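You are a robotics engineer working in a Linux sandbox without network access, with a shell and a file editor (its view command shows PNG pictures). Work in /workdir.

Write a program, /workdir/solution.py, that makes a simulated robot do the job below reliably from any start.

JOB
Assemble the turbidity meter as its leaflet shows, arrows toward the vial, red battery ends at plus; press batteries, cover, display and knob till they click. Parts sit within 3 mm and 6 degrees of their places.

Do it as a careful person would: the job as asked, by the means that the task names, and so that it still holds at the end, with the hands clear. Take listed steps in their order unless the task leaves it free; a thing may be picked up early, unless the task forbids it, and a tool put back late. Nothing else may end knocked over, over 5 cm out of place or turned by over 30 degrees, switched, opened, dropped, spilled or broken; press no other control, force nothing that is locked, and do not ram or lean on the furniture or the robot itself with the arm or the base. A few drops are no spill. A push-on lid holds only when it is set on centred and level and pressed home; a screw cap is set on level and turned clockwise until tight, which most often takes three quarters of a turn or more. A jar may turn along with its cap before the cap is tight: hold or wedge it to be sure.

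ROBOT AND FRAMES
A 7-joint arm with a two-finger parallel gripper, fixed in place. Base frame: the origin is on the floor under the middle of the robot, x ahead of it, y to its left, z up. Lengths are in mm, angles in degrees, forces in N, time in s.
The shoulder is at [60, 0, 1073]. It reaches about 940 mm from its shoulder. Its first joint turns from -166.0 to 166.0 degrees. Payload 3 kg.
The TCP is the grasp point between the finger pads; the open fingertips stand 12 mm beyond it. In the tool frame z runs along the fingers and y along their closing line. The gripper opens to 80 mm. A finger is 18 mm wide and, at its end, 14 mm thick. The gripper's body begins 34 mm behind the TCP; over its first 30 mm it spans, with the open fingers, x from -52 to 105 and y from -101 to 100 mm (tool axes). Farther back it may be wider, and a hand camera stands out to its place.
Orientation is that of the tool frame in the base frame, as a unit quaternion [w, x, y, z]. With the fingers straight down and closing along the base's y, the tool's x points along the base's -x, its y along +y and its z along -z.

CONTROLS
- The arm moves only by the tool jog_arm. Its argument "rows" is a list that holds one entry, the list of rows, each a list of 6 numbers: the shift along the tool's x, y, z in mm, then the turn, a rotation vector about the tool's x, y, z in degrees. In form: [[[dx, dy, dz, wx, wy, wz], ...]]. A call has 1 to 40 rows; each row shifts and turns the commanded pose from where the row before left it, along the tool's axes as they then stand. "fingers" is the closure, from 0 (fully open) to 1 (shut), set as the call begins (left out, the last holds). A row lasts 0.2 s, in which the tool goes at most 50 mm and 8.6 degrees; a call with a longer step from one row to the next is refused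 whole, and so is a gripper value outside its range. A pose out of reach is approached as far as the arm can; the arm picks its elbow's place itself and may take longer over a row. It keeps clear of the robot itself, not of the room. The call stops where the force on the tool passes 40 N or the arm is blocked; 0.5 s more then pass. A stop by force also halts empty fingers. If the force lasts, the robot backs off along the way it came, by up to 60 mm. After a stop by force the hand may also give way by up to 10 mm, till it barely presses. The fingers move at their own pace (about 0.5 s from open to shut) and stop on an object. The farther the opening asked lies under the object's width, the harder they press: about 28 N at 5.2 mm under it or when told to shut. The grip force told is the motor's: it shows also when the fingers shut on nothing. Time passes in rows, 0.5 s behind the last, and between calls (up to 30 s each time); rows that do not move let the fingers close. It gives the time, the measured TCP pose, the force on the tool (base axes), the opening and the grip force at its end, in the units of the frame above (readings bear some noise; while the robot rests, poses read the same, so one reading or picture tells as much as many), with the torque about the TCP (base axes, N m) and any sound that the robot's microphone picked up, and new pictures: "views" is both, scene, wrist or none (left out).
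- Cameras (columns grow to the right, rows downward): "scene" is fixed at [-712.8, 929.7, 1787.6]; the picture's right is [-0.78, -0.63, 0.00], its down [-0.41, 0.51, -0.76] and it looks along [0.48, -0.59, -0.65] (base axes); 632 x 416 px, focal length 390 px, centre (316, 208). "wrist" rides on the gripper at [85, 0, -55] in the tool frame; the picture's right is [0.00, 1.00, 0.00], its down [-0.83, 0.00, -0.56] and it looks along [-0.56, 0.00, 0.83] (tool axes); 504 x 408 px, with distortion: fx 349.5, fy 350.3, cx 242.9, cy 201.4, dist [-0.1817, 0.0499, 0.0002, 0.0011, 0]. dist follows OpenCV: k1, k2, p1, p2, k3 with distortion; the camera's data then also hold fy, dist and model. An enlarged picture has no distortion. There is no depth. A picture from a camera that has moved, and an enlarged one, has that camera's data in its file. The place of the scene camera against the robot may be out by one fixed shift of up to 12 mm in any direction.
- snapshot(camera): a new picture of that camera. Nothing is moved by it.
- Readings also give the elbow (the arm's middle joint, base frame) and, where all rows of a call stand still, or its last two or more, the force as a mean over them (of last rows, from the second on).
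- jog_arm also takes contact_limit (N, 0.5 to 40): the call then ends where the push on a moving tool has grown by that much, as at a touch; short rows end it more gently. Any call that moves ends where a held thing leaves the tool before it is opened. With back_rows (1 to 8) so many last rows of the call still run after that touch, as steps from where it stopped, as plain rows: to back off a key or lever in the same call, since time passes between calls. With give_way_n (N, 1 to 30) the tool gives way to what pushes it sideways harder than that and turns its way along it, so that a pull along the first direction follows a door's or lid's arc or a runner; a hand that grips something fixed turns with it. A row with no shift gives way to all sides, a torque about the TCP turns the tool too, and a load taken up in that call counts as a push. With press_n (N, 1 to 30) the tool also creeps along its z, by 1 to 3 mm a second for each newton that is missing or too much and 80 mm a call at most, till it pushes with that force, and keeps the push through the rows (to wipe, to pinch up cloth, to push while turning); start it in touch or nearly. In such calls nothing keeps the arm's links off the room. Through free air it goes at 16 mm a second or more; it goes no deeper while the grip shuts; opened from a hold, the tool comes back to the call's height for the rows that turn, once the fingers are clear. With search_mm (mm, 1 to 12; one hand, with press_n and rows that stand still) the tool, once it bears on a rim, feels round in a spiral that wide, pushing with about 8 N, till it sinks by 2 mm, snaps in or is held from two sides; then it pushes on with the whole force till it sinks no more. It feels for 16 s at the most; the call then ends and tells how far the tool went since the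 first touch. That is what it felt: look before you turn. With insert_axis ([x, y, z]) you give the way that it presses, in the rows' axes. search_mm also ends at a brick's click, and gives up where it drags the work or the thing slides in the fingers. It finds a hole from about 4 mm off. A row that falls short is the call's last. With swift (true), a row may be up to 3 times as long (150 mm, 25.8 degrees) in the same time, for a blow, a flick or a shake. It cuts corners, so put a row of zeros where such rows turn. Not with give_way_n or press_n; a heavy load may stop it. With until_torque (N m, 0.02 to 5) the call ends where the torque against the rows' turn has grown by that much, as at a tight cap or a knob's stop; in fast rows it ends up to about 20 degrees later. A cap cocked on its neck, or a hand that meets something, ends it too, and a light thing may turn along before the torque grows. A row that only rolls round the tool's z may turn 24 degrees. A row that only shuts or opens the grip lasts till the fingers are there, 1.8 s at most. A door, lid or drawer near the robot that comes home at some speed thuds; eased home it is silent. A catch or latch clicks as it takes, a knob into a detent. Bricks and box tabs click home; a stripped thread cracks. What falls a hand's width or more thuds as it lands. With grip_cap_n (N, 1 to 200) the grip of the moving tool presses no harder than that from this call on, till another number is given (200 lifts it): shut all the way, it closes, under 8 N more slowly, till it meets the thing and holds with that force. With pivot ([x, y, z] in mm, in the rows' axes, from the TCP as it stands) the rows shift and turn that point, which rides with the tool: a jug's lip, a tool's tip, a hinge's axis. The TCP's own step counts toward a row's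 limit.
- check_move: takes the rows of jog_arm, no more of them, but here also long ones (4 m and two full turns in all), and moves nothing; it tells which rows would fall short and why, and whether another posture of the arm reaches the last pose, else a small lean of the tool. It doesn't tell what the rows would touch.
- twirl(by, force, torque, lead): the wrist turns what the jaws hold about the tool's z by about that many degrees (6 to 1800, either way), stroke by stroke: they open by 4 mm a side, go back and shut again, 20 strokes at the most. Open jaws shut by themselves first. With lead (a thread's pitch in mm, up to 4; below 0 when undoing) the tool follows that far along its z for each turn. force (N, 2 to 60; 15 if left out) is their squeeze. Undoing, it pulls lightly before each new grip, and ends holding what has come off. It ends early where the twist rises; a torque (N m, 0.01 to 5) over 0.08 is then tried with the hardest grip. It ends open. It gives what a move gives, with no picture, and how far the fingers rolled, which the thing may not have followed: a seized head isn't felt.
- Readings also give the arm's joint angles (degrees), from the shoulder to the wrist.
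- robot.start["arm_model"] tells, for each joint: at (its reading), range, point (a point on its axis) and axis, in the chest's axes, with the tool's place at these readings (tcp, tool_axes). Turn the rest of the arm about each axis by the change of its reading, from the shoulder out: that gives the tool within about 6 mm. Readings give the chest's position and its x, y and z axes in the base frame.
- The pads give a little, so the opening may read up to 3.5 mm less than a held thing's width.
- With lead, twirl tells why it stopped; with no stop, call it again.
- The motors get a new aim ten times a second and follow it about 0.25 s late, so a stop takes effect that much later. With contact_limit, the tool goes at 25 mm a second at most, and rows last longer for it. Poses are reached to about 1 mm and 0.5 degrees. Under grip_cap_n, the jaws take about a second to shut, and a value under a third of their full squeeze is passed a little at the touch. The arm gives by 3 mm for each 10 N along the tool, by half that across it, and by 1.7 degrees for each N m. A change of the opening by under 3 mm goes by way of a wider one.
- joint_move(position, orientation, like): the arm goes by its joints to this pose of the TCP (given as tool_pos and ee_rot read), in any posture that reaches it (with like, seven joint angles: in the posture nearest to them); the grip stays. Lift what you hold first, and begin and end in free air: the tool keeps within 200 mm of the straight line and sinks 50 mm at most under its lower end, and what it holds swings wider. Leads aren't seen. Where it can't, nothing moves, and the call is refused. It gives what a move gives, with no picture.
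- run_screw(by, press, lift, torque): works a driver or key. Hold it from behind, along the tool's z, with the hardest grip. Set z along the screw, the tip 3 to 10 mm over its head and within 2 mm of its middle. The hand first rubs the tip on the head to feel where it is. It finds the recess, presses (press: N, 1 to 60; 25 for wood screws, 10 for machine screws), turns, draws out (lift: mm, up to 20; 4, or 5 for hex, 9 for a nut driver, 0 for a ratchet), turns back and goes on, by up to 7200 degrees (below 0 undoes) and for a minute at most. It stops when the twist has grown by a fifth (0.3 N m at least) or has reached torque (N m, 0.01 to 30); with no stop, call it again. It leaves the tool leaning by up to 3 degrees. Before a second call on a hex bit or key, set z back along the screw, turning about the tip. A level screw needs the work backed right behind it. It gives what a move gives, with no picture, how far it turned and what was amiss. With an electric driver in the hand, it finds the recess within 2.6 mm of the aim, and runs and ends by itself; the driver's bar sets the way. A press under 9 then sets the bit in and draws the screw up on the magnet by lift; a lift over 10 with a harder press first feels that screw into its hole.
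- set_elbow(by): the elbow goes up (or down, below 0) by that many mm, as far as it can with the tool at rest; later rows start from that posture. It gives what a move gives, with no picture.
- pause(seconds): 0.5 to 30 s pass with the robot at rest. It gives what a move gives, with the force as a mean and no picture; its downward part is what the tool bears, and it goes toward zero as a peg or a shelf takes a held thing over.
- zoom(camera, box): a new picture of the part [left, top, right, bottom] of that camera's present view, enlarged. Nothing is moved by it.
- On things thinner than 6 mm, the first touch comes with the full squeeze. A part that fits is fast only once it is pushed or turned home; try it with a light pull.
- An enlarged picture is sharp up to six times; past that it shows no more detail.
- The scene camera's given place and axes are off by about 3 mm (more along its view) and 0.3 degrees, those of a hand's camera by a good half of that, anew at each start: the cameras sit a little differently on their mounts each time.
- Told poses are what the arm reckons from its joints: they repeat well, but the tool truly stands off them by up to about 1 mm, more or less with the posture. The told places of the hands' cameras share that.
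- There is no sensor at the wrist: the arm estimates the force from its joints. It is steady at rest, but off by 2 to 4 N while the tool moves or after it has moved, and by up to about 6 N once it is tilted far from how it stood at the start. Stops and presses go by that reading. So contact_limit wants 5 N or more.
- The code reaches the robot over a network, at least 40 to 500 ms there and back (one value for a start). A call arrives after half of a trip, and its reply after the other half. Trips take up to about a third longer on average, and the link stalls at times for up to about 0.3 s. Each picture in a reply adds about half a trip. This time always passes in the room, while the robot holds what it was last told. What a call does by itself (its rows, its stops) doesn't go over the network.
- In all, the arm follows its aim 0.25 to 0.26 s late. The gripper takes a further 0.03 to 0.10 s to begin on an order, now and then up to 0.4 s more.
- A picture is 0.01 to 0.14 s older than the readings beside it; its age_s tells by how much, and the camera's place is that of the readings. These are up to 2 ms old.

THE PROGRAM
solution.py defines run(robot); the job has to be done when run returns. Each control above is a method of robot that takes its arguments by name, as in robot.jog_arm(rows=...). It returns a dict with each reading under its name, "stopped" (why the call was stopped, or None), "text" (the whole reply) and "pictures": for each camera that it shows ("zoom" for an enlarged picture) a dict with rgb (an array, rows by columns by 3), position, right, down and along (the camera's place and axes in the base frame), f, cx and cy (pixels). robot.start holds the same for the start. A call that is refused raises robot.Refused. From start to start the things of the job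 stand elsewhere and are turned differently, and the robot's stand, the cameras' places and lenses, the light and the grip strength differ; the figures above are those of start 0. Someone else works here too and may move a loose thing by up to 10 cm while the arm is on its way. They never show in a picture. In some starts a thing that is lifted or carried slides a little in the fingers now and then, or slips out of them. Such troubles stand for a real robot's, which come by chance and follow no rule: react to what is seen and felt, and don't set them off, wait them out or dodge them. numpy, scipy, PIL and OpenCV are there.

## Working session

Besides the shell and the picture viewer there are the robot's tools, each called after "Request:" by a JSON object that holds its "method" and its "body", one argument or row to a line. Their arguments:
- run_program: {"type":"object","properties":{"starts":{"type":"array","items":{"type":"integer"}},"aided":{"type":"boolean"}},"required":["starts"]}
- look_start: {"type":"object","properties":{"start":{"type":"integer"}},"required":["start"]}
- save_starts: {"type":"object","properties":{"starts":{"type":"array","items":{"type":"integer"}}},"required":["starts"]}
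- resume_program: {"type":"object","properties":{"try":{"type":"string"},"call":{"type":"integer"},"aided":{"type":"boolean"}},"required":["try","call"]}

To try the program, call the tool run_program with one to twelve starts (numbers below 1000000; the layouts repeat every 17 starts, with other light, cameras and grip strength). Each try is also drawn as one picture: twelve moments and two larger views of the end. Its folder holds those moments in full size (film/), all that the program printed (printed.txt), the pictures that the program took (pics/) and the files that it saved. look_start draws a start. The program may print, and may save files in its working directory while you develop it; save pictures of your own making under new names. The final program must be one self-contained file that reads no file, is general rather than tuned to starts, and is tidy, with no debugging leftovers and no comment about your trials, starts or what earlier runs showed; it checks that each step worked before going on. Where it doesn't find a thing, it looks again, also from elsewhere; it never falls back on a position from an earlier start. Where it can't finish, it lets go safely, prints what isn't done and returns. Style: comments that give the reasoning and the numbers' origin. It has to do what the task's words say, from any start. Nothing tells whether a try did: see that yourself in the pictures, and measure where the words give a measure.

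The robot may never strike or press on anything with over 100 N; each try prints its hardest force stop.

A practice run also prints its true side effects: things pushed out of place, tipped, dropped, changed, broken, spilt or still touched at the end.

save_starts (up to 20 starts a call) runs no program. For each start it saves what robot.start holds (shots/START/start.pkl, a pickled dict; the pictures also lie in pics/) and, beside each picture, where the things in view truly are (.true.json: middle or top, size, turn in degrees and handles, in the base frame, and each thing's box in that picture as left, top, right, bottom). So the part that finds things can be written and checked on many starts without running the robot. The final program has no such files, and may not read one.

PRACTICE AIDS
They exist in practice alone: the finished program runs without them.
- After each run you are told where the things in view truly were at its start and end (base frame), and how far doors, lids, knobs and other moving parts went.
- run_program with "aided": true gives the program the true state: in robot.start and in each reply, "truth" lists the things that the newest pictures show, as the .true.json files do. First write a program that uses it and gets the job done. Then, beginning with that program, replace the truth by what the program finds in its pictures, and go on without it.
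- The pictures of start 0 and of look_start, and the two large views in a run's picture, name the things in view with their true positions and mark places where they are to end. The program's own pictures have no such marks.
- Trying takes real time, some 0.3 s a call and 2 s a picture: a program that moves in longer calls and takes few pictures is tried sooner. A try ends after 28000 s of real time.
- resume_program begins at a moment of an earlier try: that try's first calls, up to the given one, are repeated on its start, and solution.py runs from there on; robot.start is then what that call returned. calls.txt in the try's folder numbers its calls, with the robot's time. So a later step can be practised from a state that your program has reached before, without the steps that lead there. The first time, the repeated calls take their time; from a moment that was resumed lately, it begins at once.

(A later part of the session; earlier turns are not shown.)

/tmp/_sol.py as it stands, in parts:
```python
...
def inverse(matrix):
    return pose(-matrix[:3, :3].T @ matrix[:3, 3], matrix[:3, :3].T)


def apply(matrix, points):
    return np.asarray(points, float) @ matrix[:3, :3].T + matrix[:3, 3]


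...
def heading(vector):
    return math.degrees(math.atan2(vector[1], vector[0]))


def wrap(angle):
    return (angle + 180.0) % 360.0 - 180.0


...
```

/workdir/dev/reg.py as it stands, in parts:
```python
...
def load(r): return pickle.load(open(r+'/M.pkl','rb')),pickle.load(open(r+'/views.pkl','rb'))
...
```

```bash
cd /workdir; cat dev/env.py dev/ed.py dev/mk.sh dev/tail.py dev/sim.py dev/reg.py dev/ov.py dev/sv.py; ls runs runs/014*2
```

```text
import glob,pickle,sys,json,os,time
sys.path.insert(0,'/workdir/dev')
_src=''.join(open(f).read() for f in sorted(glob.glob('/workdir/src/*.py')))
open('/tmp/_sol.py','w').write(_src)
exec(compile(_src,'/tmp/_sol.py','exec'))
np.set_printoptions(precision=2,suppress=True,linewidth=200)
def rpose(r):
    q=r['ee_rot']; return pose(r['tool_pos'],Rotation.from_quat([*q[1:],q[0]]).as_matrix())
def survey(i):
    d='/workdir/runs/%s_start%d/'%('005' if i<9 else '006',i)
    rs=[pickle.load(open(d+'o%d.pkl'%k,'rb')) for k in range(4)]
    tr={}
    for r in rs:
        for t in r['truth']: tr[t['name'],tuple(t['centre'])]=t
    st=pickle.load(open('/workdir/shots/%d/start.pkl'%i,'rb'))
    mt=Mount([rpose(st)],[told_pose(st['pictures']['wrist'])])
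    vs=[View(r['pictures']['wrist'],mt,r['opening']) for r in rs]
    M,off=pickle.load(open('/workdir/dev/meters.pkl','rb'))[i][:2]
    M=shifted(M,-mt.shift); M[2,3]=766
    M,off,e,n=fit_meter(vs,M,(5,5,.3,2,2,.2),(6,3,2))
    mt.offset=off
    for v in vs: v.place(mt)
    return vs,list(tr.values()),M
def show(im,f='/workdir/dev/v.png'): cv2.imwrite(f,np.ascontiguousarray(np.clip(im,0,255).astype(np.uint8)[...,::-1]))
def tile(ims,cols):
    ims=list(ims)
    while len(ims)%cols: ims.append(ims[0]*0)
    return np.vstack([np.hstack(ims[i:i+cols]) for i in range(0,len(ims),cols)])
KN={'lamp block':LAMP,'sensor block':SENSOR,'lens block':LENS,'sealed sample vial':VIAL,'light hood':HOOD,'green battery':BATTERY,'battery cover':COVER,'display module':DISPLAY,'zero knob':KNOB,'battery rest':REST}
def mkview(d):
    v=View.__new__(View); v.__dict__.update(d); v.rgb=v.rgb.astype(np.float32); v.smooth=cv2.GaussianBlur(v.rgb,(0,0),1.0); return v
def draw(im,view,kind,T,col=(0,255,0),s=1):
    for c,_,px,n in outline(view,kind,T,1.5,True):
        for u,v in px*s:
            if 0<=u<im.shape[1] and 0<=v<im.shape[0]: im[int(v),int(u)]=col
def housing_pts(M): return apply(M,Box((0,0,-12.5),(*HOUSING,25)).vertices)
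def sub(f,a,b):
    f='/workdir/'+f; s=open(f).read(); assert s.count(a)==1,(f,a,s.count(a)); open(f,'w').write(s.replace(a,b))
cd /workdir; cat src/*.py dev/tail.py > solution.py; python -m py_compile solution.py


# ---- dev only
import pickle,traceback,re
KN={'lamp block':LAMP,'sensor block':SENSOR,'lens block':LENS,'sealed sample vial':VIAL,'light hood':HOOD,'green battery':BATTERY,'battery cover':COVER,'display module':DISPLAY,'zero knob':KNOB,'battery rest':REST}
np.set_printoptions(precision=2,suppress=True,linewidth=200)
LOG=open('log.txt','w'); VIEWS=[]; A=[None]
def log(*a): print(*a,file=LOG,flush=True)
class Spy:
    def __init__(s,r): s.r=r; s.start=r.start; s.Refused=r.Refused; s.n=0; s.last=[]
    def __getattr__(s,name):
        def f(**k):
            rep=getattr(s.r,name)(**k); s.n+=1
            if 'truth' in rep and name in('zoom','snapshot'): s.last=rep['truth']
            kk={a:(round(b,2) if isinstance(b,float) else b) for a,b in k.items() if a not in('rows','insert_axis')}
            if name=='jog_arm':
                ex=[p for p in rep['text'].split('\n') if p.split(':')[0] not in ('time_s','tool_pos','ee_rot','contact_force','mean force','ft_torque','opening','finger_force','joint angles','elbow','chest position','chest axes') and not p.startswith('joints allow')]
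                ex=' '.join(ex).replace('the force on the tool changed by as much as was asked; the commanded pose now lies on the row\'s line, as far along as the tool got','TOUCH')
                log('   %d r%d'%(s.n,len(k['rows'][0])),kk or '',rep['time_s'],rep['tool_pos'],rep['contact_force'],rep['opening'],[int(q) for q in rep['joint angles']],ex)
            elif name in('set_elbow','joint_move'): log('   %d'%s.n,name,rep['tool_pos'],[int(q) for q in rep['joint angles']],rep['stopped'])
            elif name=='check_move' and 'would fall short' in rep: log('   %d'%s.n,rep['text'])
            return rep
        return f
def _wrap(cls,name,before=None,after=None):
    f=getattr(cls,name)
    def g(self,*a,**k):
        c=before(self,*a,**k) if before else None
        try: r=f(self,*a,**k)
        except Setback as e:
            if not hasattr(e,'seen'): e.seen=1; log('!! SETBACK in',name,e)
            raise
        if after: after(self,r,c,*a,**k)
        return r
    setattr(cls,name,g)
TAG=['']
def _keep(self,v,c,*a,**k):
    s=A[0]; VIEWS.append((TAG[0],dict(v.__dict__,smooth=None,rgb=v.rgb.astype(np.uint8),truth=self.robot.last,call=self.robot.n)))
_wrap(Arm,'zoom',after=_keep); _wrap(Arm,'snapshot',after=_keep)
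def _truth(s,th):
    c=[t for t in s.arm.robot.last if KN.get(t['name']) is th.kind]
    if not c: return ''
    t=min(c,key=lambda t:np.linalg.norm(th.where[:3,3]-t['centre']))
    return 'err %s yaw %.0f tilt %s'%(th.where[:3,3]-t['centre'],wrap(heading(th.where[:3,0])-t['yaw']) if th.kind.period else 0,t['tilt'])
def _tag(t):
    def f(s,*a,**k):
        th=a[0] if a and isinstance(a[0],Thing) else s.held
        TAG[0]=t+(' '+th.kind.name if th else '')
        return (th.where.copy() if th else None,s.grip.hold.copy() if s.grip else None)
    return f
def _note(s,th,start=None):
    VIEWS[-1][1].update(kind=th.kind.name,where=th.where.copy(),start=start)
def _loc(s,th): return apply(inverse(s.meter),th.where[:3,3]).round().astype(int).tolist()
_wrap(Assembler,'calibrate',_tag('cal'),lambda s,r,c:log('calibrated',r,s.meter[:3,3],s.arm.mount.shift,s.arm.mount.offset[:3,3],s.white))
_wrap(Assembler,'survey',_tag('survey'),lambda s,r,c:log('survey',len(s.loose),[(t.kind.name[:4],*_loc(s,t)) for t in s.loose],'leaflet',apply(inverse(s.meter),s.leaflet[:3,3])))
_wrap(Assembler,'measure_loose',_tag('hover'),lambda s,r,c,th:(_note(s,th,c[0]),log(' hover',th.kind.name,r,'#%d'%(len(VIEWS)-1),th.where[:3,3]-c[0][:3,3],_truth(s,th))))
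_wrap(Assembler,'measure_held',_tag('held'),lambda s,r,c:(_note(s,s.held,c[1]),log(' held #%d'%(len(VIEWS)-1),s.grip.hold[:3,3]-c[1][:3,3],turn_vector(s.grip.hold[:3,:3]@c[1][:3,:3].T),_truth(s,s.held))))
_wrap(Assembler,'see_held',_tag('held'),lambda s,r,c:(VIEWS[-1][1].update(kind=s.held.kind.name,seen=r,start=c[1]),log(' seen #%d'%(len(VIEWS)-1),r[:3,3]-c[1][:3,3],turn_vector(r[:3,:3]@c[1][:3,:3].T)[1].round(1))))
_wrap(Assembler,'meter_here',_tag('meter'),lambda s,r,c:log(' meter',r[:3,3]-s.meter[:3,3]))
_wrap(Assembler,'assemble',lambda s,st:log('=====',st.name),lambda s,r,c,st:log(' done',r,_truth(s,s.fitted[st]) if st in s.fitted else ''))
_wrap(Assembler,'let_go',_tag('left')); _wrap(Assembler,'move_aside',lambda s,t:log(' ASIDE',t.kind.name))
_pm=plan_move
def plan_move(arm,thing,space,goals,pitches=(0,)):
    r=_pm(arm,thing,space,goals,pitches); s=A[0]
    if r is None: log(' plan none',thing.kind.name,_loc(s,thing))
    else:
        g,goal=r; a,b=g.tool(thing.where),g.tool(goal[1])
        log(' plan',thing.kind.name,_loc(s,thing),'w %.0f o %.0f cost %.1f+%.1f yaw %.0f->%.0f lean %.0f->%.0f'%(g.width,g.opening,g.cost,goal[0],hand_yaw(a)-s.ahead,hand_yaw(b)-s.ahead,angle_between(a[:3,2],-UP),angle_between(b[:3,2],-UP)),goal[3:] )
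    return r
def _dev_recover(s,_r=Assembler.recover):
    _r(s)
    log(' TRUTH',[(t['name'],apply(inverse(s.meter),t['centre']).round().tolist(),t['tilt']) for t in {(t['name'],tuple(t['centre'])):t for _,d in VIEWS[-13:] for t in d['truth']}.values() if t['name'] in KN and t['tilt']>20 and 'batt' not in t['name']])
Assembler.recover=_dev_recover
def run(robot):
    s=A[0]=Assembler(Spy(robot))
    try: s.work()
    except Exception as e: log(traceback.format_exc()); print('CRASH',repr(e))
    finally: pickle.dump(VIEWS,open('views.pkl','wb')); pickle.dump((s.meter,s.white,s.leaflet),open('M.pkl','wb'))
# offline planning of whole layouts with true poses; sim.py [shake seed count]
from env import *
from multiprocessing import Pool
cv2.setNumThreads(1)
def layouts():
    if not os.path.exists('lay.pkl'): pickle.dump([survey(i)[1:] for i in range(17)],open('lay.pkl','wb'))
    return pickle.load(open('lay.pkl','rb'))
class FakeArm:
    def can_follow(s,*a): return True
    def lift_elbow(s): pass
class Sim(Assembler):
    def __init__(s,i):
        tr,M=layouts()[i]; s.meter=M; s.arm=FakeArm(); s.fitted={}; s.held=None; s.log=[]; s.loose=[]
        for t in tr:
            if t['name']=='leaflet':
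                c=apply(inverse(M),t['centre']); s.leaflet=M@pose((c[0],c[1]-92.6-1.5,-23),turn(x=-35))
            elif t['name'] in KN: s.loose.append(Thing(KN[t['name']],pose(t['centre'],turn(z=t['yaw']))))
        s.at=pose(apply(M,[0,-80,200]),hand_rotation(s.ahead))
    def way(s,target,pts,thing):
        if plan_way(s.at,target,s.space(thing),pts,s.meter) is None: s.log.append('NOWAY')
        s.at=target
    def pick(s,thing,goals,nimble=False):
        p=s.choose(thing,goals,nimble)
        if p is None: return None
        g,goal=p; thing.where=g.where; s.way(raised(g.tool(g.where),62),hand_points(g.opening),None); s.at=g.tool(g.where)
        pts=np.vstack([hand_points(g.width),apply(g.hold,np.vstack([x.surface(5) for x in thing.kind.solids]))])
        s.way(raised(g.tool(goal.where),goal.drop+(25 if nimble else 30+20*(thing.kind is HOOD))),pts,thing); s.held=thing
        if nimble: s.log.append('%s%s lean %.0f>%.0f off %.0f d%d'%(thing.kind.name[:4],apply(inverse(s.meter),thing.where[:3,3])[:2].round().astype(int),angle_between(g.tool(g.where)[:3,2],-UP),angle_between(g.tool(goal.where)[:3,2],-UP),g.hold[0,3],goal.drop))
        return goal
    def set_down(s,goal): s.held.where=goal.where; s.held=None
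    def go(s):
        for st in STEPS:
            for n in range(8):
                try: goal=s.fetch(st)
                except Setback as e: s.log.append('FAIL %s %s'%(st.name,[apply(inverse(s.meter),t.where[:3,3])[:2].round() for t in s.loose if t.kind is st.kind])); return
                if goal is not None: s.loose.remove(s.held); s.held=None; s.fitted[st]=Thing(st.kind,s.meter@st.place); break
            else: s.log.append('LOOP '+st.name); return
def one(i):
    s=Sim(i); t0=time.time(); n=len(s.loose); s.go(); return i,n,'%.0fs'%(time.time()-t0),*s.log
if __name__=='__main__':
    layouts()
    with Pool(2) as P:
        for r in P.imap(one,range(17)): print(*r)
# reg.py survey|held|hover runs...
from env import *
from multiprocessing import Pool
cv2.setNumThreads(1)
K={k.name:k for k in KN.values()}
def load(r): return pickle.load(open(r+'/M.pkl','rb')),pickle.load(open(r+'/views.pkl','rb'))
def sv(r):
    (M,white,L),V=load(r); i0=[t for t,d in V].index('survey'); ds=[d for t,d in V[i0:i0+5]]
    tr={(t['name'],tuple(t['centre'])):t for t,d in V[:i0+6] for t in d['truth']}.values()
    covers=[apply(M,at_height(o,0)) for o in OPENINGS.values()]
    sc=[Scan(mkview(d),white,covers) for d in ds]
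    q,L=find_leaflet([Scan(s.view,white,[apply(M,BODY[0].vertices)]) for s in sc],M)
    tl=[t for t in tr if t['name']=='leaflet'][0]; e=apply(inverse(M),apply(L,[0,0,161.5]))-apply(inverse(M),tl['centre'])
    t0=time.time(); f=map_table(sc,M,L,[s.kind for s in STEPS]+[REST]); out=[]
    for s,th in f:
        c=[np.linalg.norm(th.where[:2,3]-t['centre'][:2]) for t in tr if KN.get(t['name']) is th.kind]
        if s<0.72 or min(c,default=99)>3: out.append('%s %.2f e%.0f'%(th.kind.name,s,min(c,default=99)))
    false=[(round(s,2),th.kind.name) for s,th in map_table.all if s>0.45 and min([np.linalg.norm(th.where[:2,3]-t['centre'][:2]) for t in tr if KN.get(t['name']) is th.kind],default=99)>10]
    return '%s leaf %.2f %s n=%d %s false %s %.0fs'%(r[14:],q,e[:2].round(),len(f),out,sorted(false)[::-1][:2],time.time()-t0)
def held(r):
    (M,white,L),V=load(r); out=[]; prev=None
    for i,(t,d) in enumerate(V):
        if t.startswith('hover'): prev=None
        if 'seen' not in d: continue
        v=mkview(d); k=K[d['kind']]; seen=see_held(Scan(v,white,(),True),k,d['start'])
        if prev is None: prev=seen; first=np.r_[(seen[:3,3]-d['start'][:3,3])[[0,2]],turn_vector(seen[:3,:3]@d['start'][:3,:3].T)[1]]; continue
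        out.append((k.name,r[16:17]+r[23:]+'#%d'%i,first,np.r_[(seen[:3,3]-prev[:3,3])[[0,2]],turn_vector(seen[:3,:3]@prev[:3,:3].T)[1]])); prev=seen
    return out
if __name__=='__main__':
    rs=[r for p in sys.argv[2:] for r in sorted(glob.glob('/workdir/runs/%s*'%p))]
    with Pool(2) as P:
        if sys.argv[1]=='survey':
            for l in P.imap(sv,rs): print(l)
        else:
            a=sum(P.map(held,rs),[]); np.set_printoptions(precision=1)
            for k in K:
                v=[x for x in a if x[0]==k]
                if v: print(k,len(v),'first',np.median([x[2] for x in v],0),np.std([x[2] for x in v],0),'change',np.median([abs(x[3]) for x in v],0),*['%s%s'%(x[1],x[3]) for x in v if np.hypot(*x[3][:2])>1.2 or abs(x[3][2])>2])
# ov.py cols scale run#idx ... : held/hover views with the prior (green) and fit (magenta)
from env import *
cols=int(sys.argv[1]); sc=float(sys.argv[2]); o=[]; C={}
K={k.name:k for k in KN.values()}
for a in sys.argv[3:]:
    r,i=a.split('#')
    if r not in C: C[r]=pickle.load(open('/workdir/runs/%s/views.pkl'%r,'rb'))
    t,d=C[r][int(i)]; v=mkview(d); im=cv2.resize(v.rgb,None,fx=sc,fy=sc,interpolation=cv2.INTER_AREA)
    if 'seen' in d:
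        draw(im,v,K[d['kind']],v.tool@d['start'],(0,255,0),sc); draw(im,v,K[d['kind']],v.tool@d['seen'],(255,0,255),sc)
    elif 'where' in d: draw(im,v,K[d['kind']],d['where'],(255,0,255),sc)
    im=np.ascontiguousarray(im[::-1,::-1]); cv2.putText(im,a[-9:],(3,14),0,0.45,(255,255,0),1); o.append(im)
show(tile(o,cols))
# sv.py run cols scale pattern
import sys,pickle,cv2,numpy as np,re
vs=pickle.load(open('/workdir/runs/%s/views.pkl'%sys.argv[1],'rb')); cols=int(sys.argv[2]); sc=float(sys.argv[3]); pat=sys.argv[4]
o=[]
for i,(t,d) in enumerate(vs):
    if re.search(pat,'%d %s'%(i,t)):
        a=cv2.resize(d['rgb'][::-1,::-1,::-1],(int(504*sc),int(408*sc)),interpolation=cv2.INTER_AREA).copy()
        cv2.putText(a,'%d %s'%(i,t),(3,a.shape[0]-5),0,0.42,(0,255,255),1);o.append(a)
while len(o)%cols:o.append(o[0]*0)
cv2.imwrite('/workdir/dev/v.png',np.vstack([np.hstack(o[i:i+cols]) for i in range(0,len(o),cols)]))
runs:
002_start1
003_start0
004_start0
005_start0
005_start1
005_start2
005_start3
005_start4
005_start5
005_start6
005_start7
005_start8
006_start10
006_start11
006_start12
006_start13
006_start14
006_start15
006_start16
006_start9
007_start9
008_start9
009_start9
010_start0
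010_start10
010_start3
010_start4
010_start7
011_start1
012_start0
012_start1
013_start0
013_start1
014_start2
014_start3
014_start4
014_start5
014_start6
014_start7

runs/014_start2:
M.pkl
calls.txt
film
film.png
log.txt
pics
printed.txt
solution.py
views.pkl
```

```bash
cd /workdir/dev; export OMP_NUM_THREADS=1 OPENBLAS_NUM_THREADS=1; cat > t.py <<'E'
from env import *
L=pickle.load(open('lay.pkl','rb'))
for i,(tr,M) in enumerate(L):
    o=[]
    for t in tr:
        if t['name'] in('green battery','battery rest'):
            c=apply(inverse(M),t['centre']); o.append('%s(%.0f,%.0f,z%.1f,y%.0f)'%(t['name'][-4:],c[0],c[1],t['centre'][2],wrap(t['yaw']-heading(M[:3,0]))))
    print(i,M[:2,3].round(),round(heading(M[:3,1])),*o)
print([t for t in L[0][0] if t['name'] in('battery rest','leaflet')])
print({t['name'] for tr,M in L for t in tr})
E
python t.py
```

```text
0 [573. 518.] 45 tery(246,-20,z747.0,y142) tery(297,-44,z747.0,y80) rest(246,-88,z743.0,y0)
1 [396. 483.] 45 tery(254,-151,z747.0,y163) tery(311,-93,z747.0,y60) rest(246,-88,z743.0,y-0)
2 [394. 556.] 45 tery(320,-92,z747.0,y96) tery(177,-139,z747.0,y106) rest(250,-98,z743.0,y4)
3 [769.  11.] 0 tery(292,-105,z747.0,y90) tery(323,-138,z747.0,y87) rest(246,-86,z743.0,y-0)
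4 [466. 550.] 45 tery(330,15,z747.0,y93) tery(116,-139,z747.0,y-24) rest(245,-85,z743.0,y0)
5 [462. 552.] 45 tery(241,30,z747.0,y112) tery(312,-114,z747.0,y-162) rest(249,-83,z743.0,y-0)
6 [770. 112.] 0 tery(315,-63,z747.0,y72) tery(315,-139,z747.0,y-87) rest(246,-86,z743.0,y-0)
7 [505. 517.] 45 tery(288,-113,z747.0,y48) tery(199,-149,z747.0,y-112) rest(224,-66,z743.0,y-10)
8 [502. 517.] 45 tery(262,9,z747.0,y143) tery(181,-118,z747.0,y-15) rest(246,-87,z743.0,y-0)
9 [466. 408.] 45 tery(254,-154,z747.0,y67) tery(172,-32,z747.0,y-173) rest(244,-84,z743.0,y-0)
10 [540. 412.] 45 tery(315,-136,z747.0,y44) tery(245,51,z747.0,y87) rest(244,-89,z743.0,y0)
11 [501. 515.] 45 tery(236,-157,z747.0,y-147) tery(309,-31,z747.0,y78) rest(244,-84,z743.0,y-11)
12 [465. 483.] 45 tery(255,-76,z753.0,y117) tery(319,-67,z747.0,y-66) rest(247,-86,z743.0,y-0)
13 [771. -43.] 0 tery(306,-83,z747.0,y-84) tery(177,-53,z747.0,y-17) rest(242,-88,z743.0,y-0)
14 [463. 550.] 45 tery(240,19,z747.0,y-112) tery(312,-16,z747.0,y54) rest(247,-83,z743.0,y0)
15 [466. 483.] 45 tery(305,59,z747.0,y174) tery(170,25,z747.0,y-25) rest(247,-85,z743.0,y0)
16 [432. 446.] 45 tery(316,10,z747.0,y-125) tery(210,-99,z747.0,y-108) rest(245,-87,z743.0,y-0)
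[{'name': 'leaflet', 'centre': [704.0, 604.0, 873.0], 'size': [420.0, 193.0, 265.0], 'yaw': -46.0, 'tilt': 0, 'foot_top_z': [740.0, 1005.0]}, {'name': 'battery rest', 'centre': [685.0, 282.0, 743.0], 'size': [32.0, 72.0, 6.0], 'yaw': -45.0, 'tilt': 0, 'foot_top_z': [740.0, 746.0]}]
{'sensor block', 'sealed sample vial', 'light hood', 'lens block', 'battery cover', 'leaflet', 'green battery', 'battery rest', 'display module', 'zero knob', 'lamp block'}
```

```bash
cd /workdir; python dev/sv.py 014_start3 4 0.75 'survey|left'; grep -n "=====" -A3 runs/014_start3/log.txt | head -30
```

```text
20:===== rear battery
21-   32 set_elbow [678.0, -268.3, 1031.3] [-30, 27, 10, 84, -7, 73, -19] None
22- plan battery [323, -138, -19] w 50 o 62 cost 8.0+1.1 yaw 87->0 lean 0->0 (19,)
23-   34 r3 {'fingers': 0.22} 82.0 [677.9, -268.3, 1031.1] [0.5, 1.1, -0.7] 61.9 [-30, 27, 10, 84, -7, 73, -19] 
--
45:===== front battery
46- plan battery [292, -106, -19] w 14 o 26 cost 3.3+1.1 yaw -0->-90 lean 0->0 (19,)
47-   56 r3 {'fingers': 0.67} 116.3 [781.3, -56.2, 824.8] [1.7, 0.8, -0.5] 25.9 [-8, 48, 4, 82, -4, 49, -2] 
48-   57 r12  119.4 [663.1, -280.7, 814.0] [1.8, 1.5, 0.2] 25.9 [-27, 40, 2, 99, -2, 40, -24] 
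--
71:===== cover
72- plan cover [175, -59, -19] w 12 o 24 cost 0.0+0.0 yaw -3->-90 lean 0->0 (0,)
73-   80 r3 {'fingers': 0.7} 153.6 [756.4, -55.7, 824.5] [1.2, 0.1, -0.2] 24.0 [-7, 44, 3, 90, -2, 45, -2] 
74-   81 r8  155.9 [710.4, -164.2, 818.6] [0.3, 1.2, 0.0] 24.0 [-15, 40, 1, 98, -1, 41, -10] 
--
93:===== display
94- plan display [-158, -123, -19] w 44 o 50 cost 4.4+0.0 yaw 62->0 lean 0->0 (0,)
95-   100 r3 {'fingers': 0.38} 183.1 [769.4, -55.7, 832.4] [0.8, 0.4, -0.8] 50.2 [7, 46, -14, 86, 14, 48, 77] 
96-   101 r26  188.9 [645.1, 169.2, 815.0] [1.3, 0.6, 0.8] 50.2 [0, 33, 15, 113, -15, 34, -35] 
--
111:===== knob
112- plan none knob [-116, 9, -18]
113- ASIDE knob
114- plan none knob [-116, 9, -18]
--
131:===== knob
132-   128 set_elbow [659.4, 172.4, 822.8] [9, 33, 6, 110, -5, 36, -70] None
133- plan none knob [-116, 9, -18]
134- ASIDE knob
--
```

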